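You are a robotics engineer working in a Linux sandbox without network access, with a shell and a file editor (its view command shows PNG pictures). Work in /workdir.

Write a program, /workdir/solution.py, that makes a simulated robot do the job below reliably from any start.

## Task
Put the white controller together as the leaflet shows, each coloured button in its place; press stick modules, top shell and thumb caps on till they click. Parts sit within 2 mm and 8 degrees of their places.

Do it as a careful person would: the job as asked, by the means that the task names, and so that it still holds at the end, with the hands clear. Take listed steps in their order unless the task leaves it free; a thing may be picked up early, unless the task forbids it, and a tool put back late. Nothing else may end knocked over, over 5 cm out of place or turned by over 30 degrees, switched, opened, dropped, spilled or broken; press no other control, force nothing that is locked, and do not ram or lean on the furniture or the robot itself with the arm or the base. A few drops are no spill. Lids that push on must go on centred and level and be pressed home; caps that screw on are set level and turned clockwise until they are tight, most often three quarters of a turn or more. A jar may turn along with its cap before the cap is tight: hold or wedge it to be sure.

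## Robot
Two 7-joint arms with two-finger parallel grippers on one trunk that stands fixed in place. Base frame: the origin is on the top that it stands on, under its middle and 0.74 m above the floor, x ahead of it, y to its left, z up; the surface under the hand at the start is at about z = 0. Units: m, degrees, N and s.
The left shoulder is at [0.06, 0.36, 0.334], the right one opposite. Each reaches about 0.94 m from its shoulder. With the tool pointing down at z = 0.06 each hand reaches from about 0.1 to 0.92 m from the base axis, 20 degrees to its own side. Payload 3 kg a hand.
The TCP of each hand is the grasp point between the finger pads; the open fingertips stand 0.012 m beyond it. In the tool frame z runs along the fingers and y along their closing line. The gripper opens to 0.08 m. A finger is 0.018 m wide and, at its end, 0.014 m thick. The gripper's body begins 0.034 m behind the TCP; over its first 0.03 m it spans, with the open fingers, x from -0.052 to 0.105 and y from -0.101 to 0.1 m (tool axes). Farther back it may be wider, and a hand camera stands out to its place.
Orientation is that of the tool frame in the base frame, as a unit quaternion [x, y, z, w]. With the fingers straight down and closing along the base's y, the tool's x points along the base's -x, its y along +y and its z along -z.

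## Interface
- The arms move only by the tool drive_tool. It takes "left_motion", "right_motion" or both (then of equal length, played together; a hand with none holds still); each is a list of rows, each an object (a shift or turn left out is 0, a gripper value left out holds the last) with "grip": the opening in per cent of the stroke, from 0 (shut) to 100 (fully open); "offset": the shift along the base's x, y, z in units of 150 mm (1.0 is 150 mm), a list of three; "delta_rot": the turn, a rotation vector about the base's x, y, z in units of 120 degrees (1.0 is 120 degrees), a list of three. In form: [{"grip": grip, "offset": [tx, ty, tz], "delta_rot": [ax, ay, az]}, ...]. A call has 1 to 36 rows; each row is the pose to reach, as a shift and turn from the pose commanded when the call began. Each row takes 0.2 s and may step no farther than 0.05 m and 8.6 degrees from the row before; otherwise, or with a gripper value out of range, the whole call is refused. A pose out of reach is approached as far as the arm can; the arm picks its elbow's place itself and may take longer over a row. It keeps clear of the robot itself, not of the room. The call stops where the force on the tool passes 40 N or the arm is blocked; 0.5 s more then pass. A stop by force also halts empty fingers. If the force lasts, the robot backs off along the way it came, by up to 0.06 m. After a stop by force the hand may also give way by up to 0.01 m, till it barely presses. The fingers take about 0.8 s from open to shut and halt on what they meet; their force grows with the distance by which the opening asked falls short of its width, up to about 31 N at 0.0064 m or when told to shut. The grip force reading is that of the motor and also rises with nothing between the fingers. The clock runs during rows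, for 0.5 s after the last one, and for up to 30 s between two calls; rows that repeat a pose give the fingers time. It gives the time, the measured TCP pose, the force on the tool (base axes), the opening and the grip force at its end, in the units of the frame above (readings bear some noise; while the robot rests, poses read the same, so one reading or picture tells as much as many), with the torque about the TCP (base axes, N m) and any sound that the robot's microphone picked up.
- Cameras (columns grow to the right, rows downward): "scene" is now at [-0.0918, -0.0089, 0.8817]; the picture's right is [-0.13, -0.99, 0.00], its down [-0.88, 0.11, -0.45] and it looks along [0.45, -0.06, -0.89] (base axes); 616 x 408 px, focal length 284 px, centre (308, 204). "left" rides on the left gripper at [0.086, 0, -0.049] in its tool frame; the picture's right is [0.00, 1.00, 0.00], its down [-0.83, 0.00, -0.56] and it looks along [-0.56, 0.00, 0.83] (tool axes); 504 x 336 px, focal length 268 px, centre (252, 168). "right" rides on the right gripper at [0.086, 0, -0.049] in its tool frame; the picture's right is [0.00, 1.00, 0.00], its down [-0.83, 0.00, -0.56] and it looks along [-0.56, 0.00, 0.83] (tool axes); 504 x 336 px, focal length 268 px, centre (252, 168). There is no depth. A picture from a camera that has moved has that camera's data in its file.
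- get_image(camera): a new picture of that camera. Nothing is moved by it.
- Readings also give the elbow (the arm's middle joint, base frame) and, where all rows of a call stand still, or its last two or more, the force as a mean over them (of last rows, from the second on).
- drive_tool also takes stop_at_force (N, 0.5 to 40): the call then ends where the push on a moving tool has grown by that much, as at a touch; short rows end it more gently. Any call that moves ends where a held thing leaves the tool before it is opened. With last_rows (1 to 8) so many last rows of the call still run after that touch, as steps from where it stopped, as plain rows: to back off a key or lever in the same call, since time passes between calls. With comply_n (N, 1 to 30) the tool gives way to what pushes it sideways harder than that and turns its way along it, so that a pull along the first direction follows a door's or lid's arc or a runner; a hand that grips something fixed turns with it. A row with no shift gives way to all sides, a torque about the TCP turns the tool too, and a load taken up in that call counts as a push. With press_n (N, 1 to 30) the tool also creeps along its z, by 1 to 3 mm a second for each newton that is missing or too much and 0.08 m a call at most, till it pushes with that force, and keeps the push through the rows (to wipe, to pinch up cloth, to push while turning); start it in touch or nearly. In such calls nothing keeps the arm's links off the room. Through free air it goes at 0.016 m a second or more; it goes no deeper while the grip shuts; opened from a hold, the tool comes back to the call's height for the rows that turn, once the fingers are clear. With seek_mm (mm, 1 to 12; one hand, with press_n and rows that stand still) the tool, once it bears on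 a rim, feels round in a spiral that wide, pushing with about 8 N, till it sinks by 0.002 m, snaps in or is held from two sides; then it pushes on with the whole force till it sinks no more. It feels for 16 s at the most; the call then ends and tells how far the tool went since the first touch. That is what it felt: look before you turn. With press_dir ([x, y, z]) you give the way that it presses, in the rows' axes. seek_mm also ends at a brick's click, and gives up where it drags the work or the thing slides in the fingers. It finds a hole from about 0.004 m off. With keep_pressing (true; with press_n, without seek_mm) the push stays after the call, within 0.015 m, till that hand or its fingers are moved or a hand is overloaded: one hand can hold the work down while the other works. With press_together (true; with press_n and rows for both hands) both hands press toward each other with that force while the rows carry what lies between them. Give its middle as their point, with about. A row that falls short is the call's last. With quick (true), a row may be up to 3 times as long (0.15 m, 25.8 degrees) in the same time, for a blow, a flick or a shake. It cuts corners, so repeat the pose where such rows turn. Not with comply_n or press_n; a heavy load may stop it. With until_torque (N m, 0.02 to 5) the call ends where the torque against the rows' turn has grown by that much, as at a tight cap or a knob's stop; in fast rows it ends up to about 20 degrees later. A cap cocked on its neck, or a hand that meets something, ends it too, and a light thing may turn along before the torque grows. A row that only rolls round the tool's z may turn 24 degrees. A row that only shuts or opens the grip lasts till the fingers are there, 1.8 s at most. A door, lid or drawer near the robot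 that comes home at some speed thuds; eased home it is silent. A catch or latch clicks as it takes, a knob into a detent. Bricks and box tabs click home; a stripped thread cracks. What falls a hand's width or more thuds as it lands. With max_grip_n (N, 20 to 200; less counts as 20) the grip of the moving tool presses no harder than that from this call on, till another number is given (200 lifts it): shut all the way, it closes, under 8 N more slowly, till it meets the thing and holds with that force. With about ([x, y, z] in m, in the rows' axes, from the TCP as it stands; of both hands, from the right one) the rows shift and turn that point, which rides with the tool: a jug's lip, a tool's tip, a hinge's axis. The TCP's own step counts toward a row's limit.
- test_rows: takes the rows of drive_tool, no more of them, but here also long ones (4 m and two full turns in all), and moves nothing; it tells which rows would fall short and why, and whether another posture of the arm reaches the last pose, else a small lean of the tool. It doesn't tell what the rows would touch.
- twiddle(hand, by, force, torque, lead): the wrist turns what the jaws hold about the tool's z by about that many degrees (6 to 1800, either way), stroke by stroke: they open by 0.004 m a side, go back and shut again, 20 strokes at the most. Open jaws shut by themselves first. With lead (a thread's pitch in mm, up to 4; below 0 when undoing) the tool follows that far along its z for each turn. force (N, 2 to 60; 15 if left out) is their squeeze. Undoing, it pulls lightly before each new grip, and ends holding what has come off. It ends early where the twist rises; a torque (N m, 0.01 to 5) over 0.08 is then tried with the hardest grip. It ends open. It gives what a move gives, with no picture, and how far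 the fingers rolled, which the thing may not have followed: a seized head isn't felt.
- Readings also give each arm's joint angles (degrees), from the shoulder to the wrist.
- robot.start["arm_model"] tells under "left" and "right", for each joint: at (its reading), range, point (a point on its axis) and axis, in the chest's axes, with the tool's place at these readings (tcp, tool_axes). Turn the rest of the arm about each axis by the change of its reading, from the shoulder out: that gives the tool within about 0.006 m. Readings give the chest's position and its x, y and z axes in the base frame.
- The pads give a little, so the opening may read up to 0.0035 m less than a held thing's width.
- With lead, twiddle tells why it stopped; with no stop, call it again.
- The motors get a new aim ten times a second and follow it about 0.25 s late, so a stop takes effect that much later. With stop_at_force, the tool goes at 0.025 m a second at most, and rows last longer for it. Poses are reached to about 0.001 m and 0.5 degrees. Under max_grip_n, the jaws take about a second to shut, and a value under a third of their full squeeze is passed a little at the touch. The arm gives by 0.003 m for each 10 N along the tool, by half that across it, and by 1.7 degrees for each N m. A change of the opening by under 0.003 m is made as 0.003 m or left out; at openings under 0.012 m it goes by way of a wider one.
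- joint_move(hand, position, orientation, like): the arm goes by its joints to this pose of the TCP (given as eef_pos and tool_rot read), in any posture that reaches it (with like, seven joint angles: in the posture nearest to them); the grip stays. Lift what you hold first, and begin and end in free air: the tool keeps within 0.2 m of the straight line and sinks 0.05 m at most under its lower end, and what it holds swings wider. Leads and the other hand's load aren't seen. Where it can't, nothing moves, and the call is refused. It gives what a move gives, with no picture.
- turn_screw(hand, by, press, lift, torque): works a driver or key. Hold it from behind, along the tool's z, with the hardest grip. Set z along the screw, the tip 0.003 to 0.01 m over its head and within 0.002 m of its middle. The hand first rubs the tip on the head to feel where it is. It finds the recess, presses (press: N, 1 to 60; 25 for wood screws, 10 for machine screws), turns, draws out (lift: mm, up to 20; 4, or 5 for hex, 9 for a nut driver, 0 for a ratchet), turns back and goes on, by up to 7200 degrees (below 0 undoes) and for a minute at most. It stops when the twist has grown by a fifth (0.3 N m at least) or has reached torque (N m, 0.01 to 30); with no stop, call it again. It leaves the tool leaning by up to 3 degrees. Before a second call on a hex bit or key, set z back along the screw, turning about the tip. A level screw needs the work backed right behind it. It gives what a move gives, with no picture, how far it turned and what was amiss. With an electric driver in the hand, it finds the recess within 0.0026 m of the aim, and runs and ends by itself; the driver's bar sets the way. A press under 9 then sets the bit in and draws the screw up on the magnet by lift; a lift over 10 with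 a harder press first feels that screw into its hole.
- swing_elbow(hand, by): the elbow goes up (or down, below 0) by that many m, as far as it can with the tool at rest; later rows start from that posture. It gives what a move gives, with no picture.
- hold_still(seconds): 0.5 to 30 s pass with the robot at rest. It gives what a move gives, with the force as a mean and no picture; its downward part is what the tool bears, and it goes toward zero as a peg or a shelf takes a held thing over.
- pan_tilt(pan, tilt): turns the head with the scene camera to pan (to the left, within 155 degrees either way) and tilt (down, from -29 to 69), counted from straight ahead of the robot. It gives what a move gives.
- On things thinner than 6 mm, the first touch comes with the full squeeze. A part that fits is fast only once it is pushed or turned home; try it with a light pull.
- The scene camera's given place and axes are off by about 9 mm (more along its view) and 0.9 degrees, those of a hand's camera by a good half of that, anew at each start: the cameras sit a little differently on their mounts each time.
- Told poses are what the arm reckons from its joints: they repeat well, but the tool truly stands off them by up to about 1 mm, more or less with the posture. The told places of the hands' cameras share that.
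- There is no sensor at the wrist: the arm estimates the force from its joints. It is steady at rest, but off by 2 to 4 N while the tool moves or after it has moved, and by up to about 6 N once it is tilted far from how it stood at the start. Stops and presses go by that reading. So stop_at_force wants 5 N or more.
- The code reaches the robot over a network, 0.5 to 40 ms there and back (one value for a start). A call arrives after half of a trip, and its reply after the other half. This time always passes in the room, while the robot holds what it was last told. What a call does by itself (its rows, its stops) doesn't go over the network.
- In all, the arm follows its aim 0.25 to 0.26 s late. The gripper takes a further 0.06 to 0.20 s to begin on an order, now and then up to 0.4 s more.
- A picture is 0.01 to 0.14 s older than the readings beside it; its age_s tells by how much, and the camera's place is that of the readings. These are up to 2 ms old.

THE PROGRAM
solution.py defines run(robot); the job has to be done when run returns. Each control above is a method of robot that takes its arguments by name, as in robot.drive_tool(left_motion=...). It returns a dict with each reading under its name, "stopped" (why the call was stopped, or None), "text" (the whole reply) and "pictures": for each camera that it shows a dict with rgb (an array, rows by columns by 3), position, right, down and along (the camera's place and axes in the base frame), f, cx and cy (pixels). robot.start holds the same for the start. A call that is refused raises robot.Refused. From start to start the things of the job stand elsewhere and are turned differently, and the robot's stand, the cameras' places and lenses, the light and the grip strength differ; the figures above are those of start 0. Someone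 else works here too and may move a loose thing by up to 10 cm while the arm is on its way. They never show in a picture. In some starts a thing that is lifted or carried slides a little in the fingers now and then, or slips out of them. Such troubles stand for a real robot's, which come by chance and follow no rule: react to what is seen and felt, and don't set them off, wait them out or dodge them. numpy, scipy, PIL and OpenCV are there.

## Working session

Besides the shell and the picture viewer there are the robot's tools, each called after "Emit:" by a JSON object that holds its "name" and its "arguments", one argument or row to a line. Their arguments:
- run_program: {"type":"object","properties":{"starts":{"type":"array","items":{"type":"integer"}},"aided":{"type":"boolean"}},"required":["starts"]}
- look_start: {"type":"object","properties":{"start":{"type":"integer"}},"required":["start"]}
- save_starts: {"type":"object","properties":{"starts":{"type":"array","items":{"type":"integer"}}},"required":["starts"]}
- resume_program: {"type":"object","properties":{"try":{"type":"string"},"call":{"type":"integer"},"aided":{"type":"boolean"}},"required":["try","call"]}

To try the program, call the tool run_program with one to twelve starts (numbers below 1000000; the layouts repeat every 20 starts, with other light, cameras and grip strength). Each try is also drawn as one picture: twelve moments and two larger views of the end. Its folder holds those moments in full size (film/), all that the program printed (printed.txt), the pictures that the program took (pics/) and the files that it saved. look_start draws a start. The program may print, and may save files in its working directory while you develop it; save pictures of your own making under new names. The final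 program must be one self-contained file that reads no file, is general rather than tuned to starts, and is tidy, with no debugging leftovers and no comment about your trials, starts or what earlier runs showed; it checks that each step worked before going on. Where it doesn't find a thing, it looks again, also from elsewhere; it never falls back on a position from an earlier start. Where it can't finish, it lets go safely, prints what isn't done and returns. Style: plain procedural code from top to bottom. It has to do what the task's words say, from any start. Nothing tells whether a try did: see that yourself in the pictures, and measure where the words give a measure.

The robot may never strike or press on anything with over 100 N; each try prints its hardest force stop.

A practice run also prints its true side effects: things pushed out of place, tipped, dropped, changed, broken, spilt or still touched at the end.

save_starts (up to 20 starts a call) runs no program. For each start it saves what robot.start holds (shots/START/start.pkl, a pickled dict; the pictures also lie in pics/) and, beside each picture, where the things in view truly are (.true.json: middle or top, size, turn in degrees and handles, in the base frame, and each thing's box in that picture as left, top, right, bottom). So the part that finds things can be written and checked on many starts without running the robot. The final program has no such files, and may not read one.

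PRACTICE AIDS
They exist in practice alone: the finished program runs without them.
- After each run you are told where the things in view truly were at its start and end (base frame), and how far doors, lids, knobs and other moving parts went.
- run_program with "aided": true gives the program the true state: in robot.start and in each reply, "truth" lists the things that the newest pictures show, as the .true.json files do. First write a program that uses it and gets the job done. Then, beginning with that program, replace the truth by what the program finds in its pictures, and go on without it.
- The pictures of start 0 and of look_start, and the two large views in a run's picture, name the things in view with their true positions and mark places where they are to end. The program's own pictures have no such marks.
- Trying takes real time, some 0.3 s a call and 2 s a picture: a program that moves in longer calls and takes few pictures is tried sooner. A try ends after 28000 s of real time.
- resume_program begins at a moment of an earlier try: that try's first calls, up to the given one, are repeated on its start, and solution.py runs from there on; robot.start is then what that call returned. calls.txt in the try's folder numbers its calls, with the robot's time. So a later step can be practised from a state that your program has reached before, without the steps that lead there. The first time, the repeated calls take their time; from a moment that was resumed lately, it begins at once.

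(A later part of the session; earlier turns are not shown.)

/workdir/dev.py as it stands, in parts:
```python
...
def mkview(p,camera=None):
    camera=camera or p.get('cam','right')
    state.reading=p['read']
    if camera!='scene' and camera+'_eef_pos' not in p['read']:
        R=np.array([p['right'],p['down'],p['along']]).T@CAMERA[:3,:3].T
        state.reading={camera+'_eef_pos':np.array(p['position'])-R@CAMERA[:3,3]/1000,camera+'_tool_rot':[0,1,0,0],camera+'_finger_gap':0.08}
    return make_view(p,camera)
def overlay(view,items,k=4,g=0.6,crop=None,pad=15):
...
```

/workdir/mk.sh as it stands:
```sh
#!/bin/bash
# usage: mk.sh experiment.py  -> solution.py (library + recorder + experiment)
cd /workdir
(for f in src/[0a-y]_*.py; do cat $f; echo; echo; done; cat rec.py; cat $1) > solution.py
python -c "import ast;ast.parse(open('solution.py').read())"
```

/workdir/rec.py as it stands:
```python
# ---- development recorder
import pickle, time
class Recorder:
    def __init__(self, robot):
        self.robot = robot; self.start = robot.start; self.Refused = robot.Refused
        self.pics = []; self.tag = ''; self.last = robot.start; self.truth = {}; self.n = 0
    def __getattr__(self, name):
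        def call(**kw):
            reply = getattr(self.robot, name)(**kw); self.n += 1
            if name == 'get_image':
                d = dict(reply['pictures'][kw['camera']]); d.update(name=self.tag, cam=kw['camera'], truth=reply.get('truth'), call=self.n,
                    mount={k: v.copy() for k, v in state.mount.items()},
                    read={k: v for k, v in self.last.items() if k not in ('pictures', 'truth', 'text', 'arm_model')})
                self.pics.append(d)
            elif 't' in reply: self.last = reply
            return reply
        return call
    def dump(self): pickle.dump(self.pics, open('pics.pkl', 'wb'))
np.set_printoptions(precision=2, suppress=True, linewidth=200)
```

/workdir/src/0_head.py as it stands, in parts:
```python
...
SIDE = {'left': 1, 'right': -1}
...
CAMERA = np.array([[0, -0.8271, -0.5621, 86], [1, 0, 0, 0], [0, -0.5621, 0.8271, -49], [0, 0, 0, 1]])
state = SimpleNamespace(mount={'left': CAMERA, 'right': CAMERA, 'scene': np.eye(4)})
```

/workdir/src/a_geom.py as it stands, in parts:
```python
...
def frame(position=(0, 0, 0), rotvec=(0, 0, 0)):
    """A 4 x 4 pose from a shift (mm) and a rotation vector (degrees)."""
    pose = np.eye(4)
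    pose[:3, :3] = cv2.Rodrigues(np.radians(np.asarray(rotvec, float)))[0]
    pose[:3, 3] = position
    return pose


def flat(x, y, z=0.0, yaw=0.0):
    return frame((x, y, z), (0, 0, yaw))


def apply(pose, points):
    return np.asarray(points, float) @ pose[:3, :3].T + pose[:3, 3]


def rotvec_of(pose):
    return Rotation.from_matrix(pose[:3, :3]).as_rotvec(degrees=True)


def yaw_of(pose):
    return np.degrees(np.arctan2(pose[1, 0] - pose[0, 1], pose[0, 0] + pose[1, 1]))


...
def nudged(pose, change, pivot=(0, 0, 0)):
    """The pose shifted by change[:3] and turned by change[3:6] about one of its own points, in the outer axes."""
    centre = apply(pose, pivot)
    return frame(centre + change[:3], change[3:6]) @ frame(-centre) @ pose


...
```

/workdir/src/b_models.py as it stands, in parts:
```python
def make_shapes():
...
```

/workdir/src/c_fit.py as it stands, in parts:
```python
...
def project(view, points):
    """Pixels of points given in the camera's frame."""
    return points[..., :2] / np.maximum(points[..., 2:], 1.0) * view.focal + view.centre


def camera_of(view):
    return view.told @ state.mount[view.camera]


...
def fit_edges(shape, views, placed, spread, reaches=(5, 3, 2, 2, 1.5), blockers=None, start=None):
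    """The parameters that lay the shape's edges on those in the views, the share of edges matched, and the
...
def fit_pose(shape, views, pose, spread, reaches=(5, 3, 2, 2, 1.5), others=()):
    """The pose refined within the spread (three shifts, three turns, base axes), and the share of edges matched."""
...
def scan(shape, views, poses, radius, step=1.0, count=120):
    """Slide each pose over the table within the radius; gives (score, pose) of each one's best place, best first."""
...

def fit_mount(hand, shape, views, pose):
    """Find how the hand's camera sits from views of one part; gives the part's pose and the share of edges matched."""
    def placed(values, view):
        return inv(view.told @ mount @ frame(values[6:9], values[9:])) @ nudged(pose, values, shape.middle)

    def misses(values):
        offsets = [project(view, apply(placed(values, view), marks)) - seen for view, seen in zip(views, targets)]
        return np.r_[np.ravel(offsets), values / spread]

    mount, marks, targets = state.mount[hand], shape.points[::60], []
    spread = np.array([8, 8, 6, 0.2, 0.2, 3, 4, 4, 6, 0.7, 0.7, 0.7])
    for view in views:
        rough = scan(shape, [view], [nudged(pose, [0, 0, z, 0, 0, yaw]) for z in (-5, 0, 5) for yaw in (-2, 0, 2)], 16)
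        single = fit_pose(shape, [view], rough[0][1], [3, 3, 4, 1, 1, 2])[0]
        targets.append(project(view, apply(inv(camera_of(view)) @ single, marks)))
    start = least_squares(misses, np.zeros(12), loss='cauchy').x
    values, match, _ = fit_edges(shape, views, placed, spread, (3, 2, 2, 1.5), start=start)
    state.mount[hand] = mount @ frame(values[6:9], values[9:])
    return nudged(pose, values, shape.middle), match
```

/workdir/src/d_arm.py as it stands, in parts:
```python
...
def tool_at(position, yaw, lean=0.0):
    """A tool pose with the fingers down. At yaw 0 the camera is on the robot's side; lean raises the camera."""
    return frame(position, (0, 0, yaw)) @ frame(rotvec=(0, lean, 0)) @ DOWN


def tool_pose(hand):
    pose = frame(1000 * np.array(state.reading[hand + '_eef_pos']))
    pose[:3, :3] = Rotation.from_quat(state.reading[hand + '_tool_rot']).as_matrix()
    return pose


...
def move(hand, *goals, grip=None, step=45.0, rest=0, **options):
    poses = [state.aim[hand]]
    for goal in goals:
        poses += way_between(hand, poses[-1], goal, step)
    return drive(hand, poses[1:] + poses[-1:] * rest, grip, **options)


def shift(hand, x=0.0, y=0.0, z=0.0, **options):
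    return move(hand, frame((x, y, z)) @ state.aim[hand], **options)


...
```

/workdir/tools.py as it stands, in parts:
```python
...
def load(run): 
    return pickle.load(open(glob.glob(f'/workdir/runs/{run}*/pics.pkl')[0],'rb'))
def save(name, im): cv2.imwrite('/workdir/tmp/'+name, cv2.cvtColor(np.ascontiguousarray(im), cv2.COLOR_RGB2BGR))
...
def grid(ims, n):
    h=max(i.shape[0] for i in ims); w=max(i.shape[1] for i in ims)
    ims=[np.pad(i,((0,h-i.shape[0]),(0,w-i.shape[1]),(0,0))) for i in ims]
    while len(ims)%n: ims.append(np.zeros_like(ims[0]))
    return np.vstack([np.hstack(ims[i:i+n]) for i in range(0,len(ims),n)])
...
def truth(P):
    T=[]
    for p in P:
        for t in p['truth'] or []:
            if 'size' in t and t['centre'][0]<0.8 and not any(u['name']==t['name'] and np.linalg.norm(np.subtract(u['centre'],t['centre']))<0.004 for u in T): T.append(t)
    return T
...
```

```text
    park [480.  420.4 399.7] [  4 -24 -11 133  -4  71 -49] [  4. 380. 655.] {}

start 31: the program crashed; ended at 0 s after 0 calls; force stops 0; side effects: none; picture: runs/015_start31/film.png
truly, at the start (base frame, m): controller battery middle [0.395, -0.043, 0.011], turned 16.0 degrees; controller board middle [0.225, 0.2, 0.011], turned 59.0 degrees; button pad middle [0.158, -0.276, 0.003], turned -96.0 degrees; direction pad middle [0.384, -0.312, 0.009], turned 110.0 degrees; top shell middle [0.381, 0.205, 0.016], turned -84.0 degrees; seal tester power switch middle [0.805, -0.155, 0.198], turned to -12.0 degrees (shut -12.0, open 12.0); controller leaflet middle [0.569, 0.035, 0.133], turned -89.0 degrees; seal tester lid middle [0.9, -0.291, 0.282], turned to -0.0 degrees (shut 0.0, open 100.0); seal tester middle [0.9, -0.296, 0.197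], turned -180.0 degrees; phone middle [0.9, 0.0, 0.145], turned 87.0 degrees
truly, at the end (base frame, m): controller battery middle [0.395, -0.043, 0.011], turned 16.0 degrees; controller board middle [0.225, 0.2, 0.011], turned 59.0 degrees; button pad middle [0.158, -0.276, 0.003], turned -96.0 degrees; direction pad middle [0.384, -0.312, 0.009], turned 110.0 degrees; top shell middle [0.381, 0.205, 0.016], turned -84.0 degrees; seal tester power switch middle [0.805, -0.155, 0.198], turned to -12.0 degrees (shut -12.0, open 12.0); controller leaflet middle [0.569, 0.035, 0.133], turned -89.0 degrees; seal tester lid middle [0.9, -0.291, 0.282], turned to -0.0 degrees (shut 0.0, open 100.0); seal tester middle [0.9, -0.296, 0.197], turned -180.0 degrees; phone middle [0.9, 0.0, 0.145], turned 87.0 degrees
truly, parts that move: seal tester power switch turns from -12 (shut) to 12 (open) degrees: -12 at the start, -12 to -12 on the way, -12 at the end; seal tester lid turns from 0 (shut) to 100 (open) degrees: -0 at the start, -0 to -0 on the way, -0 at the end
Traceback (most recent call last):
  File "solution.py", line 490, in run
    try: work()
         ~~~~^^
  File "solution.py", line 494, in work
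    c=1000*np.array([t for t in R.start['truth'] if t['name']=='lower shell'][0]['centre']); base=flat(c[0]+22,c[1],7,-90)
                    ~~~~~~~~~~~~~~~~~~~~~~~~~~~~~~~~~~~~~~~~~~~~~~~~~~~~~~~~~^^^
IndexError: list index out of range

start 33: the program ran to its end; ended at 59 s after 43 calls; force stops 0; side effects: pressed on board with the arm or base; picture: runs/015_start33/film.png
truly, at the start (base frame, m): rumble motor middle [0.503, -0.123, 0.01], turned -93.0 degrees; rumble motor middle [0.439, -0.095, 0.019], turned -27.0 degrees; controller battery middle [0.373, -0.112, 0.011], turned -90.0 degrees; controller board middle [0.255, 0.217, 0.011], turned -171.0 degrees; button pad middle [0.471, -0.231, 0.01], turned -79.0 degrees; yellow button middle [0.464, -0.029, 0.016], turned 2.0 degrees; purple button middle [0.408, -0.079, 0.016], turned 80.0 degrees; teal button middle [0.412, -0.006, 0.016], turned -85.0 degrees; direction pad middle [0.343, -0.211, 0.016], turned 86.0 degrees; top shell middle [0.398, 0.21, 0.016], turned -90.0 degrees; controller leaflet middle [0.621, 0.034, 0.133], turned -90.0 degrees; work tray middle [0.345, 0.03, 0.008], turned -90.0 degrees; lower shell middle [0.316, 0.03, 0.017], turned -90.0 degrees
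truly, at the end (base frame, m): rumble motor middle [0.503, -0.123, 0.01], turned -93.0 degrees; rumble motor middle [0.439, -0.095, 0.019], turned -27.0 degrees; controller battery middle [0.373, -0.112, 0.011], turned -90.0 degrees; controller board middle [0.255, 0.217, 0.011], turned -171.0 degrees; button pad middle [0.471, -0.231, 0.01], turned -79.0 degrees; yellow button middle [0.464, -0.029, 0.016], turned 2.0 degrees; purple button middle [0.408, -0.079, 0.016], turned 80.0 degrees; orange button middle [0.461, 0.104, 0.016], turned -11.0 degrees; teal button middle [0.412, -0.006, 0.016], turned -85.0 degrees; direction pad middle [0.343, -0.211, 0.016], turned 86.0 degrees; stick module middle [0.289, -0.093, 0.015], turned 122.0 degrees; stick module middle [0.302, -0.151, 0.015], turned -78.0 degrees; top shell middle [0.398, 0.21, 0.016], turned -90.0 degrees; thumb cap middle [0.257, -0.1, 0.014], turned -90.0 degrees; thumb cap middle [0.257, -0.15, 0.014], turned -90.0 degrees; lower shell middle [0.316, 0.03, 0.017], turned -90.0 degrees
 survey [ 349.5 -159.9  191. ] [  4 -10  40 150 -17  60 -35] [  61. -307.  656.] {}
    survey [349.7 -29.8 190.7] [ 10  11  46 129 -25  72 -19] [ 163. -281.  634.] {}
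    cal [316.5  34.9 106.8] [ 20  15  34 143 -18  26 100] [ 180. -266.  623.] {}
    cal [361.8  35.9  99. ] [  4  35  45 120  -7  59  42] [ 285. -287.  560.] {}
    cal [324.4  20.1 107.1] [ -7  22  57 142 -38  31  -8] [ 227. -311.  610.] {}
    cal [298.6  56.1  99.1] [ 19  29  50 129 -58  63 -25] [ 230. -235.  583.] {}
    cal [334.6  30.3 107.1] [-16  34  66 138 -53  40 -89] [ 276. -342.  578.] {}
    park [ 405.3 -118.3  226.4] [-86  23 120 148 -30  48 -28] [ 138. -441.  641.] {'stopped': 'stopped in row 15 (r', 'hardest press of base, trunk or arm so far': '389 N'}
    survey [349.6 178.3 191.6] [ 19 -11  23 152 -21  60 -34] [ 62. 325. 659.] {'hardest press of base, trunk or arm so far': '389 N'}
    survey [350.1  82.4 191.2] [ 23   1  28 138 -21  66 -26] [118. 293. 648.] {'left hand out of reach, approached as far as the arm can': 'row 3 (row 3: the arm would meet the other arm; short by 0.009 m and 0.0 degrees)', 'hardest press of base, trunk or arm so far': '389 N'}
    cal [334.7  30.5 107.2] [  17    8   31  151  -11   23 -122] [156. 285. 637.] {'hardest press of base, trunk or arm so far': '389 N'}
    cal [298.5   3.5 100.1] [ 42  14  22 141 -48  48 -32] [150. 238. 623.] {'hardest press of base, trunk or arm so far': '389 N'}
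    cal [325.3  39.6 107.5] [ 27   6  22 154  -6  21 -36] [141. 284. 641.] {'hardest press of base, trunk or arm so far': '389 N'}
    cal [362.3  23.3  99.8] [ 28  21  15 128  13  58  24] [215. 254. 601.] {'hardest press of base, trunk or arm so far': '389 N'}
    cal [316.3  25.2 107. ] [ 43   6   9 152  -3  22  85] [135. 273. 640.] {'hardest press of base, trunk or arm so far': '389 N'}
    leaflet [370.6 133.6 374.2] [ 43 -45  -6 160 -15  41  22] [-54. 479. 616.] {'hardest press of base, trunk or arm so far': '389 N'}
    leaflet [348.8   8.5 374.2] [ 35 -26  20 142 -17  50  69] [-12. 376. 652.] {'hardest press of base, trunk or arm so far': '389 N'}
    dots [355.8   3.9 364.5] [ 35 -24  20 142 -17  49  68] [ -1. 369. 655.] {'left hand out of reach, approached as far as the arm can': 'row 1 (row 1: the arm would meet the other arm; short by 0.029 m and 3.0 degrees)', 'hardest press of base, trunk or arm so far': '389 N'}
    park [479.8 420.5 400.6] [ 25 -28 -28 133 -14  72 -41] [  0. 431. 647.] {'hardest press of base, trunk or arm so far': '389 N'}

start 35: the program ran to its end; ended at 59 s after 43 calls; force stops 0; side effects: none; picture: runs/015_start35/film.png
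truly, at the start (base frame, m): rumble motor middle [0.395, 0.025, 0.019], turned 106.0 degrees; rumble motor middle [0.441, -0.096, 0.019], turned 33.0 degrees; controller battery middle [0.423, 0.082, 0.011], turned -136.0 degrees; controller board middle [0.296, 0.232, 0.011], turned -81.0 degrees; button pad middle [0.236, -0.208, 0.01], turned 77.0 degrees; direction pad middle [0.437, -0.3, 0.009], turned 66.0 degrees; top shell middle [0.397, 0.21, 0.016], turned -90.0 degrees; controller leaflet middle [0.614, 0.026, 0.133], turned -90.0 degrees; seal tester lid middle [0.95, -0.291, 0.282], turned to -0.0 degrees (shut 0.0, open 100.0); seal tester middle [0.95, -0.296, 0.197], turned -180.0 degrees; work tray middle [0.345, 0.03, 0.008], turned -90.0 degrees; lower shell middle [0.316, 0.03, 0.017], turned -90.0 degrees
truly, at the end (base frame, m): rumble motor middle [0.395, 0.025, 0.019], turned 106.0 degrees; rumble motor middle [0.441, -0.096, 0.019], turned 33.0 degrees; controller battery middle [0.423, 0.082, 0.011], turned -136.0 degrees; controller board middle [0.296, 0.232, 0.011], turned -81.0 degrees; button pad middle [0.236, -0.208, 0.01], turned 77.0 degrees; yellow button middle [0.373, -0.144, 0.016], turned 2.0 degrees; purple button middle [0.405, -0.058, 0.016], turned 180.0 degrees; orange button middle [0.484, 0.015, 0.005], turned -92.0 degrees; teal button middle [0.421, -0.028, 0.016], turned 162.0 degrees; direction pad middle [0.437, -0.3, 0.009], turned 66.0 degrees; stick module middle [0.328, -0.087, 0.015], turned 63.0 degrees; stick module middle [0.313, -0.15, 0.018], turned -90.0 degrees; top shell middle [0.397, 0.21, 0.016], turned -90.0 degrees; thumb cap middle [0.257, -0.1, 0.014], turned -90.0 degrees; thumb cap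 middle [0.27, -0.141, 0.014], turned -96.0 degrees
truly, parts that move: seal tester lid turns from 0 (shut) to 100 (open) degrees: -0 at the start, -0 to -0 on the way, -0 at the end
    park [479.6 419.9 400.5] [  2 -24  -9 134  -4  71 -50] [  4. 374. 655.] {}
    survey [ 349.5 -290.3  191. ] [ 14 -22  13 164 -27  54 -45] [  12. -353.  657.] {}
    survey [ 349.8 -159.9  190.3] [ 22  -8  23 150 -21  61 -33] [  75. -320.  658.] {}
    survey [349.6 -29.9 190.5] [ 27   8  28 130 -22  70 -22] [ 148. -271.  636.] {}
    cal [316.5  33.8 106.6] [ 35  12  20 143 -10  25  94] [ 161. -253.  626.] {}
    cal [362.4  36.4  99.6] [ 18  29  30 120   4  59  35] [ 254. -255.  575.] {}
    cal [324.6  20.5 106.6] [ 13  15  39 144 -21  26 -20] [ 187. -278.  624.] {}
    cal [298.4  55.9  98.9] [ 33  23  35 130 -51  57 -29] [ 191. -218.  597.] {}
    cal [334.7  30.  106.7] [  -1   22   52  140  -34   31 -101] [ 225. -298.  609.] {}
    park [ 499.5 -300.5  419.8] [-32 -26  34 127  15  75 -50] [  21. -280.  648.] {}
    survey [350.1 179.6 191. ] [ 18 -11  24 152 -21  60 -35] [ 62. 324. 659.] {}
    survey [349.7  39.2 190.3] [ 24   8  31 131 -22  70 -22] [145. 276. 638.] {}
    cal [334.5  29.9 106.6] [  12    9   36  151  -13   23 -121] [161. 289. 636.] {}
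    cal [298.6   2.9  99.1] [ 38  14  25 141 -49  48 -31] [155. 240. 622.] {}
    cal [325.3  39.4 106.5] [ 23   6  26 153  -8  22 -34] [144. 285. 641.] {}
    cal [362.1  23.   98.9] [ 25  22  18 128  11  58  25] [221. 258. 599.] {}
    cal [317.3  24.9 106.8] [ 39   6  12 152  -3  22  84] [137. 274. 640.] {}
    leaflet [371.2 133.7 373.8] [ 41 -45  -4 160 -12  41  21] [-59. 472. 617.] {}
    leaflet [348.6   7.7 373.8] [ 31 -26  24 142 -14  50  67] [-20. 369. 651.] {}
    dots [490.7 -78.1 186.4] [ 26  21  21 116 -15  41  41] [214. 253. 601.] {}
    park [479.6 420.  399.7] [  1 -24  -8 133  -4  71 -50] [  4. 372. 656.] {}

start 36: the program ran to its end; ended at 58 s after 43 calls; force stops 0; side effects: none; picture: runs/015_start36/film.png
truly, at the start (base frame, m): rumble motor middle [0.491, 0.096, 0.01], turned -89.0 degrees; rumble motor middle [0.394, 0.078, 0.019], turned -74.0 degrees; controller battery middle [0.444, -0.039, 0.011], turned 64.0 degrees; controller board middle [0.273, 0.21, 0.011], turned -90.0 degrees; button pad middle [0.477, -0.196, 0.01], turned -1.0 degrees; yellow button middle [0.427, -0.098, 0.016], turned -158.0 degrees; orange button middle [0.46, 0.045, 0.016], turned 22.0 degrees; teal button middle [0.448, -0.129, 0.016], turned -3.0 degrees; direction pad middle [0.442, -0.309, 0.009], turned 57.0 degrees; top shell middle [0.398, 0.21, 0.016], turned -90.0 degrees; controller leaflet middle [0.618, 0.06, 0.133], turned -88.0 degrees; work tray middle [0.345, 0.03, 0.008], turned -90.0 degrees; lower shell middle [0.316, 0.03, 0.017], turned -90.0 degrees
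truly, at the end (base frame, m): rumble motor middle [0.491, 0.096, 0.01], turned -89.0 degrees; rumble motor middle [0.394, 0.078, 0.019], turned -74.0 degrees; controller battery middle [0.444, -0.039, 0.011], turned 64.0 degrees; controller board middle [0.273, 0.21, 0.011], turned -90.0 degrees; button pad middle [0.477, -0.196, 0.01], turned -1.0 degrees; yellow button middle [0.427, -0.098, 0.016], turned -158.0 degrees; purple button middle [0.341, -0.131, 0.016], turned 158.0 degrees; orange button middle [0.46, 0.045, 0.016], turned 22.0 degrees; teal button middle [0.448, -0.129, 0.016], turned -3.0 degrees; direction pad middle [0.442, -0.309, 0.009], turned 57.0 degrees; stick module middle [0.313, -0.1, 0.018], turned -90.0 degrees; stick module middle [0.313, -0.15, 0.018], turned -90.0 degrees; top shell middle [0.398, 0.21, 0.016], turned -90.0 degrees; thumb cap middle [0.257, -0.1, 0.014], turned -90.0 degrees; thumb cap middle [0.278, -0.149, 0.014], turned 73.0 degrees
    park [479.8 420.  399.7] [  2 -24  -9 134  -4  71 -50] [  4. 375. 655.] {}
    survey [ 350.4 -289.7  190.5] [ 17 -22  10 164 -29  55 -44] [  16. -359.  658.] {}
    survey [ 349.7 -159.5  190.2] [ 25  -8  19 150 -21  61 -32] [  78. -322.  658.] {}
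    survey [349.6 -29.9 191. ] [ 30   8  25 130 -21  70 -22] [ 145. -269.  636.] {}
    cal [316.6  34.7 106.4] [ 38  12  18 143  -9  25  93] [ 159. -251.  626.] {}
    cal [362.1  36.6  98.7] [ 20  29  28 119   6  59  34] [ 250. -250.  576.] {}
    cal [324.6  20.5 106.9] [ 16  14  36 144 -19  26 -21] [ 181. -274.  625.] {}
    cal [298.4  57.   99.3] [ 35  23  32 130 -50  56 -30] [ 186. -216.  598.] {}
    cal [334.6  30.3 106.4] [   4   20   47  141  -30   29 -104] [ 214. -289.  613.] {}
    park [ 499.4 -300.5  420.3] [-26 -24  29 127  12  75 -47] [  20. -296.  652.] {}
    survey [349.9 179.6 190.6] [ 18 -11  24 152 -21  60 -35] [ 62. 324. 659.] {}
    survey [349.5  39.6 190.3] [ 24   7  31 131 -22  70 -22] [144. 276. 638.] {}
    cal [334.4  30.3 106.8] [  12    9   35  151  -13   23 -120] [160. 289. 637.] {}
    cal [298.7   3.4  99.1] [ 39  14  25 141 -48  49 -31] [155. 240. 622.] {}
    cal [325.9  40.  106. ] [ 23   6  26 153  -7  21 -34] [144. 285. 641.] {}
    cal [362.4  23.6  98.6] [ 25  21  18 128  11  58  25] [220. 258. 600.] {}
    cal [316.9  25.1 106.6] [ 40   6  12 152  -4  22  85] [137. 274. 640.] {}
    leaflet [371.2 133.9 373.7] [ 42 -45  -4 160 -12  41  21] [-58. 473. 617.] {}
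    leaflet [349.2   8.4 373.9] [ 31 -26  24 142 -14  50  67] [-20. 369. 651.] {}
    dots [490.6 -77.1 186.4] [ 26  21  21 116 -15  41  41] [213. 253. 602.] {}
    park [480.  420.9 399.7] [  1 -24  -8 134  -4  71 -50] [  4. 373. 656.] {}

start 38: the program ran to its end; ended at 60 s after 43 calls; force stops 0; side effects: none; picture: runs/015_start38/film.png
truly, at the start (base frame, m): controller battery middle [0.334, -0.114, 0.011], turned 164.0 degrees; controller board middle [0.233, 0.214, 0.011], turned 109.0 degrees; button pad middle [0.397, -0.23, 0.01], turned -100.0 degrees; direction pad middle [0.276, -0.245, 0.015], turned 52.0 degrees; top shell middle [0.348, 0.21, 0.016], turned -90.0 degrees; controller leaflet middle [0.56, 0.03, 0.133], turned -90.0 degrees; seal tester power switch middle [0.805, -0.156, 0.198], turned to -12.0 degrees (shut -12.0, open 12.0); seal tester test button middle [0.85, -0.157, 0.198], slid to -0.0 (shut 0.0, open 0.003); seal tester middle [0.9, -0.296, 0.197], turned -180.0 degrees; work tray middle [0.295, 0.03, 0.008], turned -90.0 degrees; lower shell middle [0.266, 0.03, 0.017], turned -90.0 degrees; phone middle [0.9, 0.0, 0.145], turned 87.0 degrees
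truly, at the end (base frame, m): rumble motor middle [0.412, -0.118, 0.019], turned 38.0 degrees; rumble motor middle [0.436, 0.136, 0.012], turned 135.0 degrees; controller battery middle [0.334, -0.114, 0.011], turned 164.0 degrees; controller board middle [0.233, 0.214, 0.011], turned 109.0 degrees; button pad middle [0.397, -0.23, 0.01], turned -100.0 degrees; yellow button middle [0.399, -0.038, 0.016], turned 48.0 degrees; purple button middle [0.358, -0.039, 0.016], turned 100.0 degrees; orange button middle [0.442, 0.193, 0.005], turned 91.0 degrees; teal button middle [0.422, 0.029, 0.016], turned 174.0 degrees; direction pad middle [0.276, -0.245, 0.015], turned 52.0 degrees; stick module middle [0.243, -0.093, 0.015], turned 50.0 degrees; stick module middle [0.263, -0.15, 0.018], turned -90.0 degrees; top shell middle [0.348, 0.21, 0.016], turned -90.0 degrees; thumb cap middle [0.207, -0.1, 0.014], turned -90.0 degrees; seal tester lid middle [0.9, -0.291, 0.282], turned to -0.0 degrees (shut 0.0, open 100.0)
truly, parts that move: seal tester power switch turns from -12 (shut) to 12 (open) degrees: -12 at the start, -12 to -12 on the way, -12 at the end; seal tester test button slides from 0 (shut) to 3 (open) mm: -0 at the start, -0 to -0 on the way, -0 at the end; seal tester lid turns from 0 (shut) to 100 (open) degrees: -0 at the start, -0 to -0 on the way, -0 at the end
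    park [479.2 420.  399.9] [  8 -25 -14 133  -6  71 -48] [  3. 389. 654.] {}
    survey [ 349.7 -289.9  190.7] [ 18 -22   8 164 -29  55 -43] [  16. -362.  658.] {}
    survey [ 349.6 -159.6  190.7] [ 26  -8  18 150 -22  61 -32] [  78. -323.  658.] {}
    survey [349.8 -29.9 190.2] [ 32   8  24 130 -21  70 -22] [ 145. -269.  636.] {}
    cal [267.   34.8 106.8] [ 41   9  20 148  -8  24  98] [ 139. -255.  633.] {}
    cal [311.7  36.3  99.3] [ 22  24  30 127   9  55  34] [ 226. -249.  592.] {}
    cal [275.   20.4 106.2] [ 21  10  37 149 -16  24 -18] [ 155. -271.  634.] {}
    cal [248.4  56.4  99.5] [ 39  21  34 133 -47  57 -26] [ 169. -213.  605.] {}
    cal [285.   30.2 106.9] [   7   15   49  146  -26   26 -101] [ 186. -281.  625.] {}
    park [ 499.9 -300.4  420.2] [-23 -24  27 127  11  75 -47] [  21. -303.  653.] {}
    survey [349.8 179.9 190.7] [ 24 -11  18 153 -22  60 -34] [ 66. 330. 659.] {}
    survey [350.2  39.6 190.7] [ 30   7  24 131 -21  69 -23] [140. 274. 639.] {}
    cal [284.4  29.8 107.2] [  25    4   29  156   -6   21 -120] [126. 284. 645.] {}
    cal [248.7   2.8  99.1] [ 45  12  25 144 -45  49 -28] [133. 239. 628.] {}
    cal [275.5  39.5 106.9] [ 33   2  23 159  -3  20 -32] [114. 287. 648.] {}
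    cal [311.9  23.4  99.1] [ 31  17  16 135  16  55  25] [191. 255. 614.] {}
    cal [266.9  25.  106.8] [ 44   3  14 157  -2  20  90] [114. 280. 646.] {}
    leaflet [321.  133.7 373.7] [ 48 -54  -4 164 -16  47  29] [-74. 518. 586.] {}
    leaflet [298.7   8.2 373.5] [ 39 -31  23 146 -14  53  72] [-37. 396. 644.] {}
    dots [441.  -77.2 186.2] [ 32  16  17 123 -12  38  43] [183. 254. 617.] {}
    park [479.4 420.4 400.1] [ 10 -25 -15 133  -7  71 -47] [  2. 392. 654.] {}

start 39: the program crashed; ended at 0 s after 0 calls; force stops 0; side effects: none; picture: runs/015_start39/film.png
truly, at the start (base frame, m): controller battery middle [0.407, 0.097, 0.011], turned 164.0 degrees; controller board middle [0.209, 0.186, 0.011], turned -87.0 degrees; button pad middle [0.283, -0.28, 0.003], turned -17.0 degrees; direction pad middle [0.18, -0.196, 0.016], turned -102.0 degrees; top shell middle [0.348, 0.21, 0.016], turned -90.0 degrees; controller leaflet middle [0.567, 0.013, 0.133], turned -90.0 degrees; seal tester lid middle [0.9, -0.291, 0.282], turned to -0.0 degrees (shut 0.0, open 100.0); seal tester middle [0.9, -0.296, 0.197], turned -180.0 degrees; phone middle [0.9, 0.0, 0.145], turned 87.0 degrees; work tray middle [0.295, 0.03, 0.008], turned -90.0 degrees; brush top drawer middle [0.93, -0.115, -0.014], slid to 0.0 (shut 0.0, open 0.38)
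truly, at the end (base frame, m): controller battery middle [0.407, 0.097, 0.011], turned 164.0 degrees; controller board middle [0.209, 0.186, 0.011], turned -87.0 degrees; button pad middle [0.283, -0.28, 0.003], turned -17.0 degrees; direction pad middle [0.18, -0.196, 0.016], turned -102.0 degrees; top shell middle [0.348, 0.21, 0.016], turned -90.0 degrees; controller leaflet middle [0.567, 0.013, 0.133], turned -90.0 degrees; seal tester lid middle [0.9, -0.291, 0.282], turned to -0.0 degrees (shut 0.0, open 100.0); seal tester middle [0.9, -0.296, 0.197], turned -180.0 degrees; phone middle [0.9, 0.0, 0.145], turned 87.0 degrees; work tray middle [0.295, 0.03, 0.008], turned -90.0 degrees; brush top drawer middle [0.93, -0.115, -0.014], slid to 0.0 (shut 0.0, open 0.38)
truly, parts that move: seal tester lid turns from 0 (shut) to 100 (open) degrees: -0 at the start, -0 to -0 on the way, -0 at the end; brush top drawer slides from 0 (shut) to 380 (open) mm: 0 at the start, 0 to 0 on the way, 0 at the end
Traceback (most recent call last):
  File "solution.py", line 490, in run
    try: work()
         ~~~~^^
  File "solution.py", line 494, in work
    c=1000*np.array([t for t in R.start['truth'] if t['name']=='lower shell'][0]['centre']); base=flat(c[0]+22,c[1],7,-90)
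                    ~~~~~~~~~~~~~~~~~~~~~~~~~~~~~~~~~~~~~~~~~~~~~~~~~~~~~~~~~^^^
IndexError: list index out of range
```

```bash
cd /workdir; grep -l "leant\|stopped\|reach" runs/015*/printed.txt; cat > t1.py <<'E'
from dev import *
import pickle
def opening_views(run,start):
    P=pickle.load(open(glob.glob('runs/%s_start%d/pics.pkl'%(run,start))[0],'rb'))
    S=make_shapes(); state.mount.update(left=CAMERA,right=CAMERA)
    T=truth(P); c=1000*np.array([t for t in T if t['name']=='lower shell'][0]['centre']); base=flat(c[0]+22,c[1],7,-90)
    for h in SIDE:
        V=[mkview(p) for p in P if p['name']=='cal' and p['cam']==h]
        b,m=fit_mount(h,S['lower shell'],V,base); print(start,h,b[:3,3]-base[:3,3],yaw_of(b),round(m,2))
    return P,T,b
out={}
for run,s in [('014',21)]+[('015',s) for s in (20, 22, 23, 24, 26, 27, 31, 33, 35, 36, 38, 39)]:
    P,T,b=opening_views(run,s); out[s]=dict(run=run,mount=dict(state.mount),base=b,truth=T)
pickle.dump(out,open('cal.pkl','wb'))
E
time python t1.py
```

```text
runs/015_start33/printed.txt
21 left [-0.88  0.56 -0.06] -89.25537188052266 0.7
21 right [-0.24  0.03  0.13] -89.8999233169873 0.61
20 left [-0.6   0.5   0.03] -89.41146693634066 0.72
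20 right [ 0.35  1.16 -0.16] -89.31382043597816 0.63
22 left [-0.1   0.17  0.23] -89.79358515216106 0.68
22 right [-0.33 -0.11 -0.25] -90.35373933146683 0.72
23 left [ 0.38 -0.59 -0.31] -90.23059325435136 0.68
23 right [-0.1   0.06  0.62] -89.98800263634998 0.75
24 left [-0.06  0.15  0.31] -89.35693196040195 0.73
24 right [-0.04  0.01  0.22] -90.21119104997969 0.72
26 left [-0.06  0.02 -2.15] -90.65642702891823 0.49
26 right [0.59 0.39 0.21] -89.36143507790719 0.7
27 left [-0.01 -0.19  0.32] -90.40375843010648 0.73
27 right [ 0.19 -0.06 -0.44] -90.60737392592705 0.68Traceback (most recent call last):
  File "/workdir/t1.py", line 13, in <module>
    P,T,b=opening_views(run,s); out[s]=dict(run=run,mount=dict(state.mount),base=b,truth=T)
          ~~~~~~~~~~~~~^^^^^^^
  File "/workdir/t1.py", line 6, in opening_views
    T=truth(P); c=1000*np.array([t for t in T if t['name']=='lower shell'][0]['centre']); base=flat(c[0]+22,c[1],7,-90)
                                ~~~~~~~~~~~~~~~~~~~~~~~~~~~~~~~~~~~~~~~~~~^^^
IndexError: list index out of range

real	0m13.805s
user	0m15.362s
sys	0m0.521s
```

```bash
cd /workdir
cat >> rec.py <<'E'
def log(*a):
    with open('log.txt', 'a') as f: print(*a, file=f)
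def say(h, what):
    r = state.reading
    extra = {k: str(v)[:150 if k != 'stopped' else 20] for k, v in r.items() if not any(k.startswith(a) for a in ('left_', 'right_', 'chest', 'head', 'text', 'pictures', 'truth', 'right joints', 'left joints', 'stops so', 'stopped in', 'arm_model')) and v is not None}
    log('   ', what, '#%d' % state.robot.n, tool_pose(h)[:3, 3], np.round(r[h + '_joint angles']).astype(int), np.round(1000 * np.array(r[h + '_elbow'])), extra)
E
cat > exp/e7.py <<'E'
def run(robot):
    R=state.robot=Recorder(robot); state.reading=robot.start; state.aim={h:tool_pose(h) for h in SIDE}
    try: work()
    finally: R.dump()
def up(h,by=0.1):
    state.reading=state.robot.swing_elbow(hand=h,by=by); say(h,'  swung')
def work():
    R=state.robot; h='left'
    move('right',tool_at((560,-300,420),45)); say('right','park'); up('right')
    for pos,yaw,lean in (((400,250,300),-60,0),((350,180,190),-90,30),((335,30,107),-180,0),((300,3,100),-135,30),((316,25,107),30,0),((300,100,60),-200,0),((480,420,400),-45,0)):
        move(h,tool_at(pos,yaw,lean)); say(h,'moved'); up(h)
    up(h)
    for lean in (-26,-30,-34,-38,-44):
        move(h,tool_at((420,400,70),-150,lean),grip=20)
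        move(h,tool_at((420,400,45),-150,lean),rest=1)
        ok=move(h,tool_at((420,400,5),-150,lean),step=1.9,stop_at_force=6)
        a=np.radians(lean)
        say(h,'lean %d ok %s fingers at %.1f torque %s'%(lean,ok,12*np.cos(a)+9*abs(np.sin(a))-1,state.reading[h+'_torque']))
        shift(h,z=40)
E
./mk.sh exp/e7.py
```

```text
(no output)
```

Emit:
{"name": "run_program", "arguments": {
  "starts": [0]
}}

```text
start 0: the program ran to its end; ended at 69 s after 38 calls; force stops 0; side effects: none; picture: runs/016_start0/film.png
truly, at the start (base frame, m): rumble motor middle [0.468, 0.047, 0.019], turned 63.0 degrees; rumble motor middle [0.399, -0.095, 0.019], turned -167.0 degrees; controller battery middle [0.454, -0.05, 0.011], turned -166.0 degrees; controller board middle [0.272, 0.227, 0.011], turned 129.0 degrees; button pad middle [0.482, -0.224, 0.009], turned -94.0 degrees; direction pad middle [0.196, -0.236, 0.009], turned -86.0 degrees; stick module middle [0.3, -0.138, 0.015], turned -66.0 degrees; top shell middle [0.398, 0.21, 0.016], turned -90.0 degrees; controller leaflet middle [0.614, 0.052, 0.133], turned -87.0 degrees; seal tester power switch middle [0.855, -0.156, 0.198], turned to -12.0 degrees (shut -12.0, open 12.0); seal tester test button middle [0.9, -0.157, 0.198], slid to -0.0 (shut 0.0, open 0.003); work tray middle [0.345, 0.03, 0.008], turned -90.0 degrees; lower shell middle [0.316, 0.03, 0.017], turned -90.0 degrees; phone middle [0.95, 0.0, 0.145], turned 87.0 degrees; seal tester middle [0.95, -0.296, 0.197], turned -180.0 degrees
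truly, at the end (base frame, m): rumble motor middle [0.468, 0.047, 0.019], turned 63.0 degrees; rumble motor middle [0.399, -0.095, 0.019], turned -167.0 degrees; controller battery middle [0.454, -0.05, 0.011], turned -166.0 degrees; controller board middle [0.272, 0.227, 0.011], turned 129.0 degrees; button pad middle [0.482, -0.224, 0.009], turned -94.0 degrees; yellow button middle [0.397, 0.1, 0.016], turned -143.0 degrees; purple button middle [0.388, 0.034, 0.016], turned 165.0 degrees; orange button middle [0.456, -0.118, 0.016], turned -125.0 degrees; teal button middle [0.403, 0.069, 0.016], turned -32.0 degrees; direction pad middle [0.196, -0.236, 0.009], turned -86.0 degrees; stick module middle [0.3, -0.138, 0.015], turned -66.0 degrees; top shell middle [0.398, 0.21, 0.016], turned -90.0 degrees; work tray middle [0.345, 0.03, 0.008], turned -90.0 degrees; lower shell middle [0.316, 0.03, 0.017], turned -90.0 degrees; controller leaflet middle [0.614, 0.052, 0.133], turned -87.0 degrees; seal tester lid middle [0.95, -0.291, 0.282], turned to -0.0 degrees (shut 0.0, open 100.0)
truly, parts that move: seal tester power switch turns from -12 (shut) to 12 (open) degrees: -12 at the start, -12 to -12 on the way, -12 at the end; seal tester test button slides from 0 (shut) to 3 (open) mm: -0 at the start, -0 to -0 on the way, -0 at the end; seal tester lid turns from 0 (shut) to 100 (open) degrees: -0 at the start, -0 to -0 on the way, -0 at the end
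```

```bash
cd /workdir && cat runs/016*/log.txt | cut -c1-220
```

```text
    park #1 [ 559.2 -300.7  420.1] [ 13 -11  -6 118  -1  73 -37] [  84. -363.  660.] {'t': '1.8'}
      swung #2 [ 559.2 -300.6  420. ] [ 13 -11  -6 118  -1  73 -37] [  84. -363.  660.] {'t': '2.6', 'right hand out of reach, approached as far as the arm can': 'row 1'}
    moved #3 [399.6 249.9 299.5] [ 16 -32   2 155   1  57 -43] [-36. 386. 645.] {'t': '4.8'}
      swung #4 [400.1 250.  299.5] [ 16 -32   2 155   1  57 -43] [-35. 385. 645.] {'t': '5.6', 'left hand out of reach, approached as far as the arm can': 'row 1'}
    moved #5 [349.7 179.9 190.4] [ 21 -11  22 152 -21  60 -34] [ 65. 326. 659.] {'t': '7.4'}
      swung #6 [349.6 180.  190.2] [ 21 -11  22 152 -21  60 -34] [ 64. 326. 659.] {'t': '8.2', 'left hand out of reach, approached as far as the arm can': 'row 1'}
    moved #7 [334.6  29.5 107.4] [  26    7   22  151   -8   22 -124] [150. 280. 638.] {'t': '11.4'}
      swung #8 [334.5  29.5 107.2] [  27    7   22  151   -8   22 -124] [150. 280. 638.] {'t': '12.2', 'left hand out of reach, approached as far as the arm can': 'row 1'}
    moved #9 [299.9   2.9 100.5] [ 49  13  14 141 -46  47 -34] [142. 234. 624.] {'t': '14.2'}
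      swung #10 [299.9   2.9 100.4] [ 49  13  14 141 -46  47 -34] [142. 234. 624.] {'t': '15.0', 'left hand out of reach, approached as far as the arm can': 'row 1'}
    moved #11 [315.8  25.5 106.8] [ 45   6   7 152  -2  22  84] [133. 272. 640.] {'t': '20.0'}
      swung #12 [315.8  25.3 106.9] [ 45   6   7 152  -2  22  84] [133. 272. 640.] {'t': '20.8', 'left hand out of reach, approached as far as the arm can': 'row 1'}
    moved #14 [299.3  99.7  59.8] [  13   10   27  162  -29   10 -132] [176. 295. 632.] {'t': '27.9'}
      swung #15 [299.5  99.6  59.9] [  13   10   27  162  -29   10 -132] [176. 295. 632.] {'t': '28.8', 'left hand out of reach, approached as far as the arm can': 'row 1'}
    moved #16 [479.2 419.6 400.5] [-38 -27  26 133  12  72 -63] [ 21. 283. 649.] {'t': '33.3'}
      swung #17 [479.2 419.6 400.2] [-26 -25  15 133   7  71 -59] [ 14. 313. 654.] {'t': '34.5', 'left hand out of reach, approached as far as the arm can': 'row 1'}
      swung #18 [479.2 419.5 400.3] [-26 -25  15 133   7  71 -59] [ 14. 313. 654.] {'t': '35.3', 'left hand out of reach, approached as far as the arm can': 'row 1'}
    lean -26 ok False fingers at 13.7 torque [0.21, -0.03, 0.03] #21 [419.9 400.   14.9] [ -16   23    6  144   10   38 -169] [254. 406. 593.] {'stopped': 'stopped in row 19 (l', 't': '44.1'}
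    lean -30 ok False fingers at 13.9 torque [0.25, -0.05, 0.0] #25 [420.5 399.7  15.1] [ -17   24    7  141   10   44 -169] [260. 411. 588.] {'stopped': 'stopped in row 19 (l', 't': '50.8'}
    lean -34 ok False fingers at 14.0 torque [0.39, -0.01, -0.18] #29 [419.4 400.   15.1] [ -18   26    7  138   10   49 -170] [266. 417. 581.] {'stopped': 'stopped in row 19 (l', 't': '57.6'}
    lean -38 ok False fingers at 14.0 torque [0.31, -0.05, -0.23] #33 [420.4 400.2  19.8] [ -19   27    8  135   10   54 -169] [269. 421. 577.] {'stopped': 'stopped in row 16 (l', 't': '63.8'}
    lean -44 ok False fingers at 13.9 torque [0.17, -0.04, -0.2] #37 [419.4 400.5  31. ] [ -20   29    8  131   10   63 -170] [274. 428. 572.] {'stopped': 'stopped in row 9 (le', 't': '68.7'}
```

```bash
cd /workdir
cat >> dev.py <<'E'
import pickle
STARTS=(20,21,22,23,24,26,27,33,35,36,38)
def pics(start,run='01[45]'):
    return pickle.load(open(sorted(glob.glob('/workdir/runs/%s_start%d/pics.pkl'%(run,start)))[-1],'rb'))
def true_base(P):
    c=1000*np.array([t for t in truth(P) if t['name']=='lower shell'][0]['centre']); return flat(c[0]+22,c[1],7,-90)
E
cat > t1.py <<'E'
from dev import *
S=make_shapes(); shape=S['lower shell']
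for s,h in ((26,'left'),(21,'right'),(20,'right')):
    P=pics(s); base=true_base(P); state.mount.update(left=CAMERA,right=CAMERA)
    V=[mkview(p) for p in P if p['name']=='cal' and p['cam']==h]
    ims=[]
    for view in V:
        rough = scan(shape, [view], [nudged(base, [0, 0, z, 0, 0, yaw]) for z in (-5, 0, 5) for yaw in (-2, 0, 2)], 16)
        single,m = fit_pose(shape, [view], rough[0][1], [3, 3, 4, 1, 1, 2])
        print(s,h,round(rough[0][0],2),(single[:3,3]-base[:3,3]),rotvec_of(single@inv(base)),round(m,2),view.focal,round(view.noise,2))
        ims.append(overlay(view,[(shape,single)],k=2))
    if s==26: save('o.png',grid(ims,3))
E
python t1.py
```

```text
26 left 0.47 [-4.68 -2.45 -9.19] [ 0.16 -0.36 -0.46] 0.67 268.2 0.21
26 left 0.49 [ 2.05 -1.58 -8.16] [-2.27  0.55 -0.38] 0.52 268.2 0.23
26 left 0.47 [ 2.36 -2.46 -7.73] [-0.24  1.36 -0.42] 0.49 268.2 0.22
26 left 0.47 [-0.46  1.82 -7.17] [-1.97  1.96 -0.25] 0.49 268.2 0.23
26 left 0.46 [ 0.    2.65 -6.35] [-0.03 -0.61 -0.36] 0.41 268.2 0.24
21 right 0.58 [-5.31  0.6  -3.93] [-0.06  0.44  0.1 ] 0.64 268.2 0.25
21 right 0.52 [-5.84 -3.15 -0.72] [-0.02  0.25  0.16] 0.62 268.2 0.24
21 right 0.54 [ 1.94 -4.7  -3.76] [-0.23 -0.07  0.04] 0.59 268.2 0.25
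21 right 0.52 [ 5.47 -2.76 -0.83] [-0.06 -0.09  0.14] 0.59 268.2 0.25
21 right 0.56 [ 4.58  2.17 -3.51] [ 0.02 -0.19  0.09] 0.62 268.2 0.23
20 right 0.53 [-6.27  4.19  6.09] [ 0.38 -0.12 -0.89] 0.67 268.2 0.23
20 right 0.51 [-3.18 -1.48  6.17] [-1.75 -0.01 -0.91] 0.53 268.2 0.21
20 right 0.53 [ 1.08 -6.85  6.03] [-0.02  0.22 -0.94] 0.62 268.2 0.22
20 right 0.47 [ 3.11 -1.6   6.72] [-1.69 -0.34 -0.91] 0.49 268.2 0.21
20 right 0.55 [8.08 1.47 6.33] [-0.22 -0.24 -0.96] 0.65 268.2 0.2
```

```bash
cd /workdir && python - <<'E'
import re
s=open('src/c_fit.py').read()
i=s.index('def fit_mount')
s=s[:i]+'''def fit_mount(hand, shape, views, pose):
    """Find how the hand's camera sits from views of one part; gives the part's pose and the share of edges matched."""
    def placed(values, view):
        return inv(view.told @ CAMERA @ frame(values[6:9], values[9:])) @ nudged(pose, values, shape.middle)

    def misses(values):
        offsets = [project(view, apply(placed(values, view), marks)) - seen for view, seen in zip(views, targets)]
        return np.r_[np.ravel(offsets), values / spread]

    marks, values = shape.points[::60], np.zeros(12)
    spread = np.array([8, 8, 6, 0.2, 0.2, 3, 4, 4, 6, 0.7, 0.7, 0.7])
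    state.mount[hand] = CAMERA
    for radius, heights in ((18, (-9, -6, -3, 0, 3, 6, 9)), (4, (-2, 0, 2))):
        guess, targets = nudged(pose, values, shape.middle), []
        for view in views:
            tries = [nudged(guess, [0, 0, z, 0, 0, yaw], shape.middle) for z in heights for yaw in (-1.5, 0, 1.5)]
            single = fit_pose(shape, [view], scan(shape, [view], tries, radius)[0][1], [2, 2, 2, 0.2, 0.2, 1], (3, 2, 1.5))[0]
            targets.append(project(view, apply(inv(camera_of(view)) @ single, marks)))
        start = least_squares(misses, values, loss='cauchy').x
        values, match, _ = fit_edges(shape, views, placed, spread, (3, 2, 2, 1.5), start=start)
        state.mount[hand] = CAMERA @ frame(values[6:9], values[9:])
    return nudged(pose, values, shape.middle), match
'''
open('src/c_fit.py','w').write(s)
E
cat > t1.py <<'E'
from dev import *
S=make_shapes(); out={}
for s in STARTS:
    P=pics(s); base=true_base(P); line=[]
    for h in SIDE:
        V=[mkview(p) for p in P if p['name']=='cal' and p['cam']==h]
        b,m=fit_mount(h,S['lower shell'],V,base@flat(3,-4,0,1)); line+=[b[:3,3]-base[:3,3],round(yaw_of(b),2),round(m,2)]
    print(s,*line); out[s]=dict(mount=dict(state.mount),base=b)
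pickle.dump(out,open('cal.pkl','wb'))
E
time python t1.py
```

```text
20 [-0.6   0.5   0.02] -89.41 0.72 [ 0.35  1.16 -0.16] -89.31 0.63
21 [-0.88  0.57 -0.06] -89.25 0.7 [-0.24  0.04  0.13] -89.9 0.61
22 [-0.1   0.16  0.23] -89.8 0.68 [-0.33 -0.11 -0.25] -90.35 0.72
23 [ 0.38 -0.59 -0.3 ] -90.22 0.68 [-0.1   0.06  0.62] -89.98 0.75
24 [-0.06  0.16  0.31] -89.35 0.73 [-0.04  0.01  0.22] -90.21 0.72
26 [0.04 0.11 0.14] -90.2 0.66 [0.59 0.39 0.21] -89.36 0.7
27 [-0.01 -0.2   0.32] -90.41 0.73 [ 0.19 -0.06 -0.44] -90.6 0.68
33 [-0.27 -0.22 -0.39] -90.07 0.58 [-0.05  0.1   0.16] -89.52 0.63
35 [ 0.3  -0.44 -0.01] -90.21 0.7 [ 0.49 -0.3   0.47] -89.86 0.74
36 [0.23 0.02 0.47] -89.95 0.7 [-0.52  0.1   0.18] -90.87 0.66
38 [ 0.03 -0.12  0.2 ] -90.2 0.74 [-0.29 -0.28  0.25] -89.94 0.66
real	0m41.768s
user	0m41.668s
sys	0m1.976s
```

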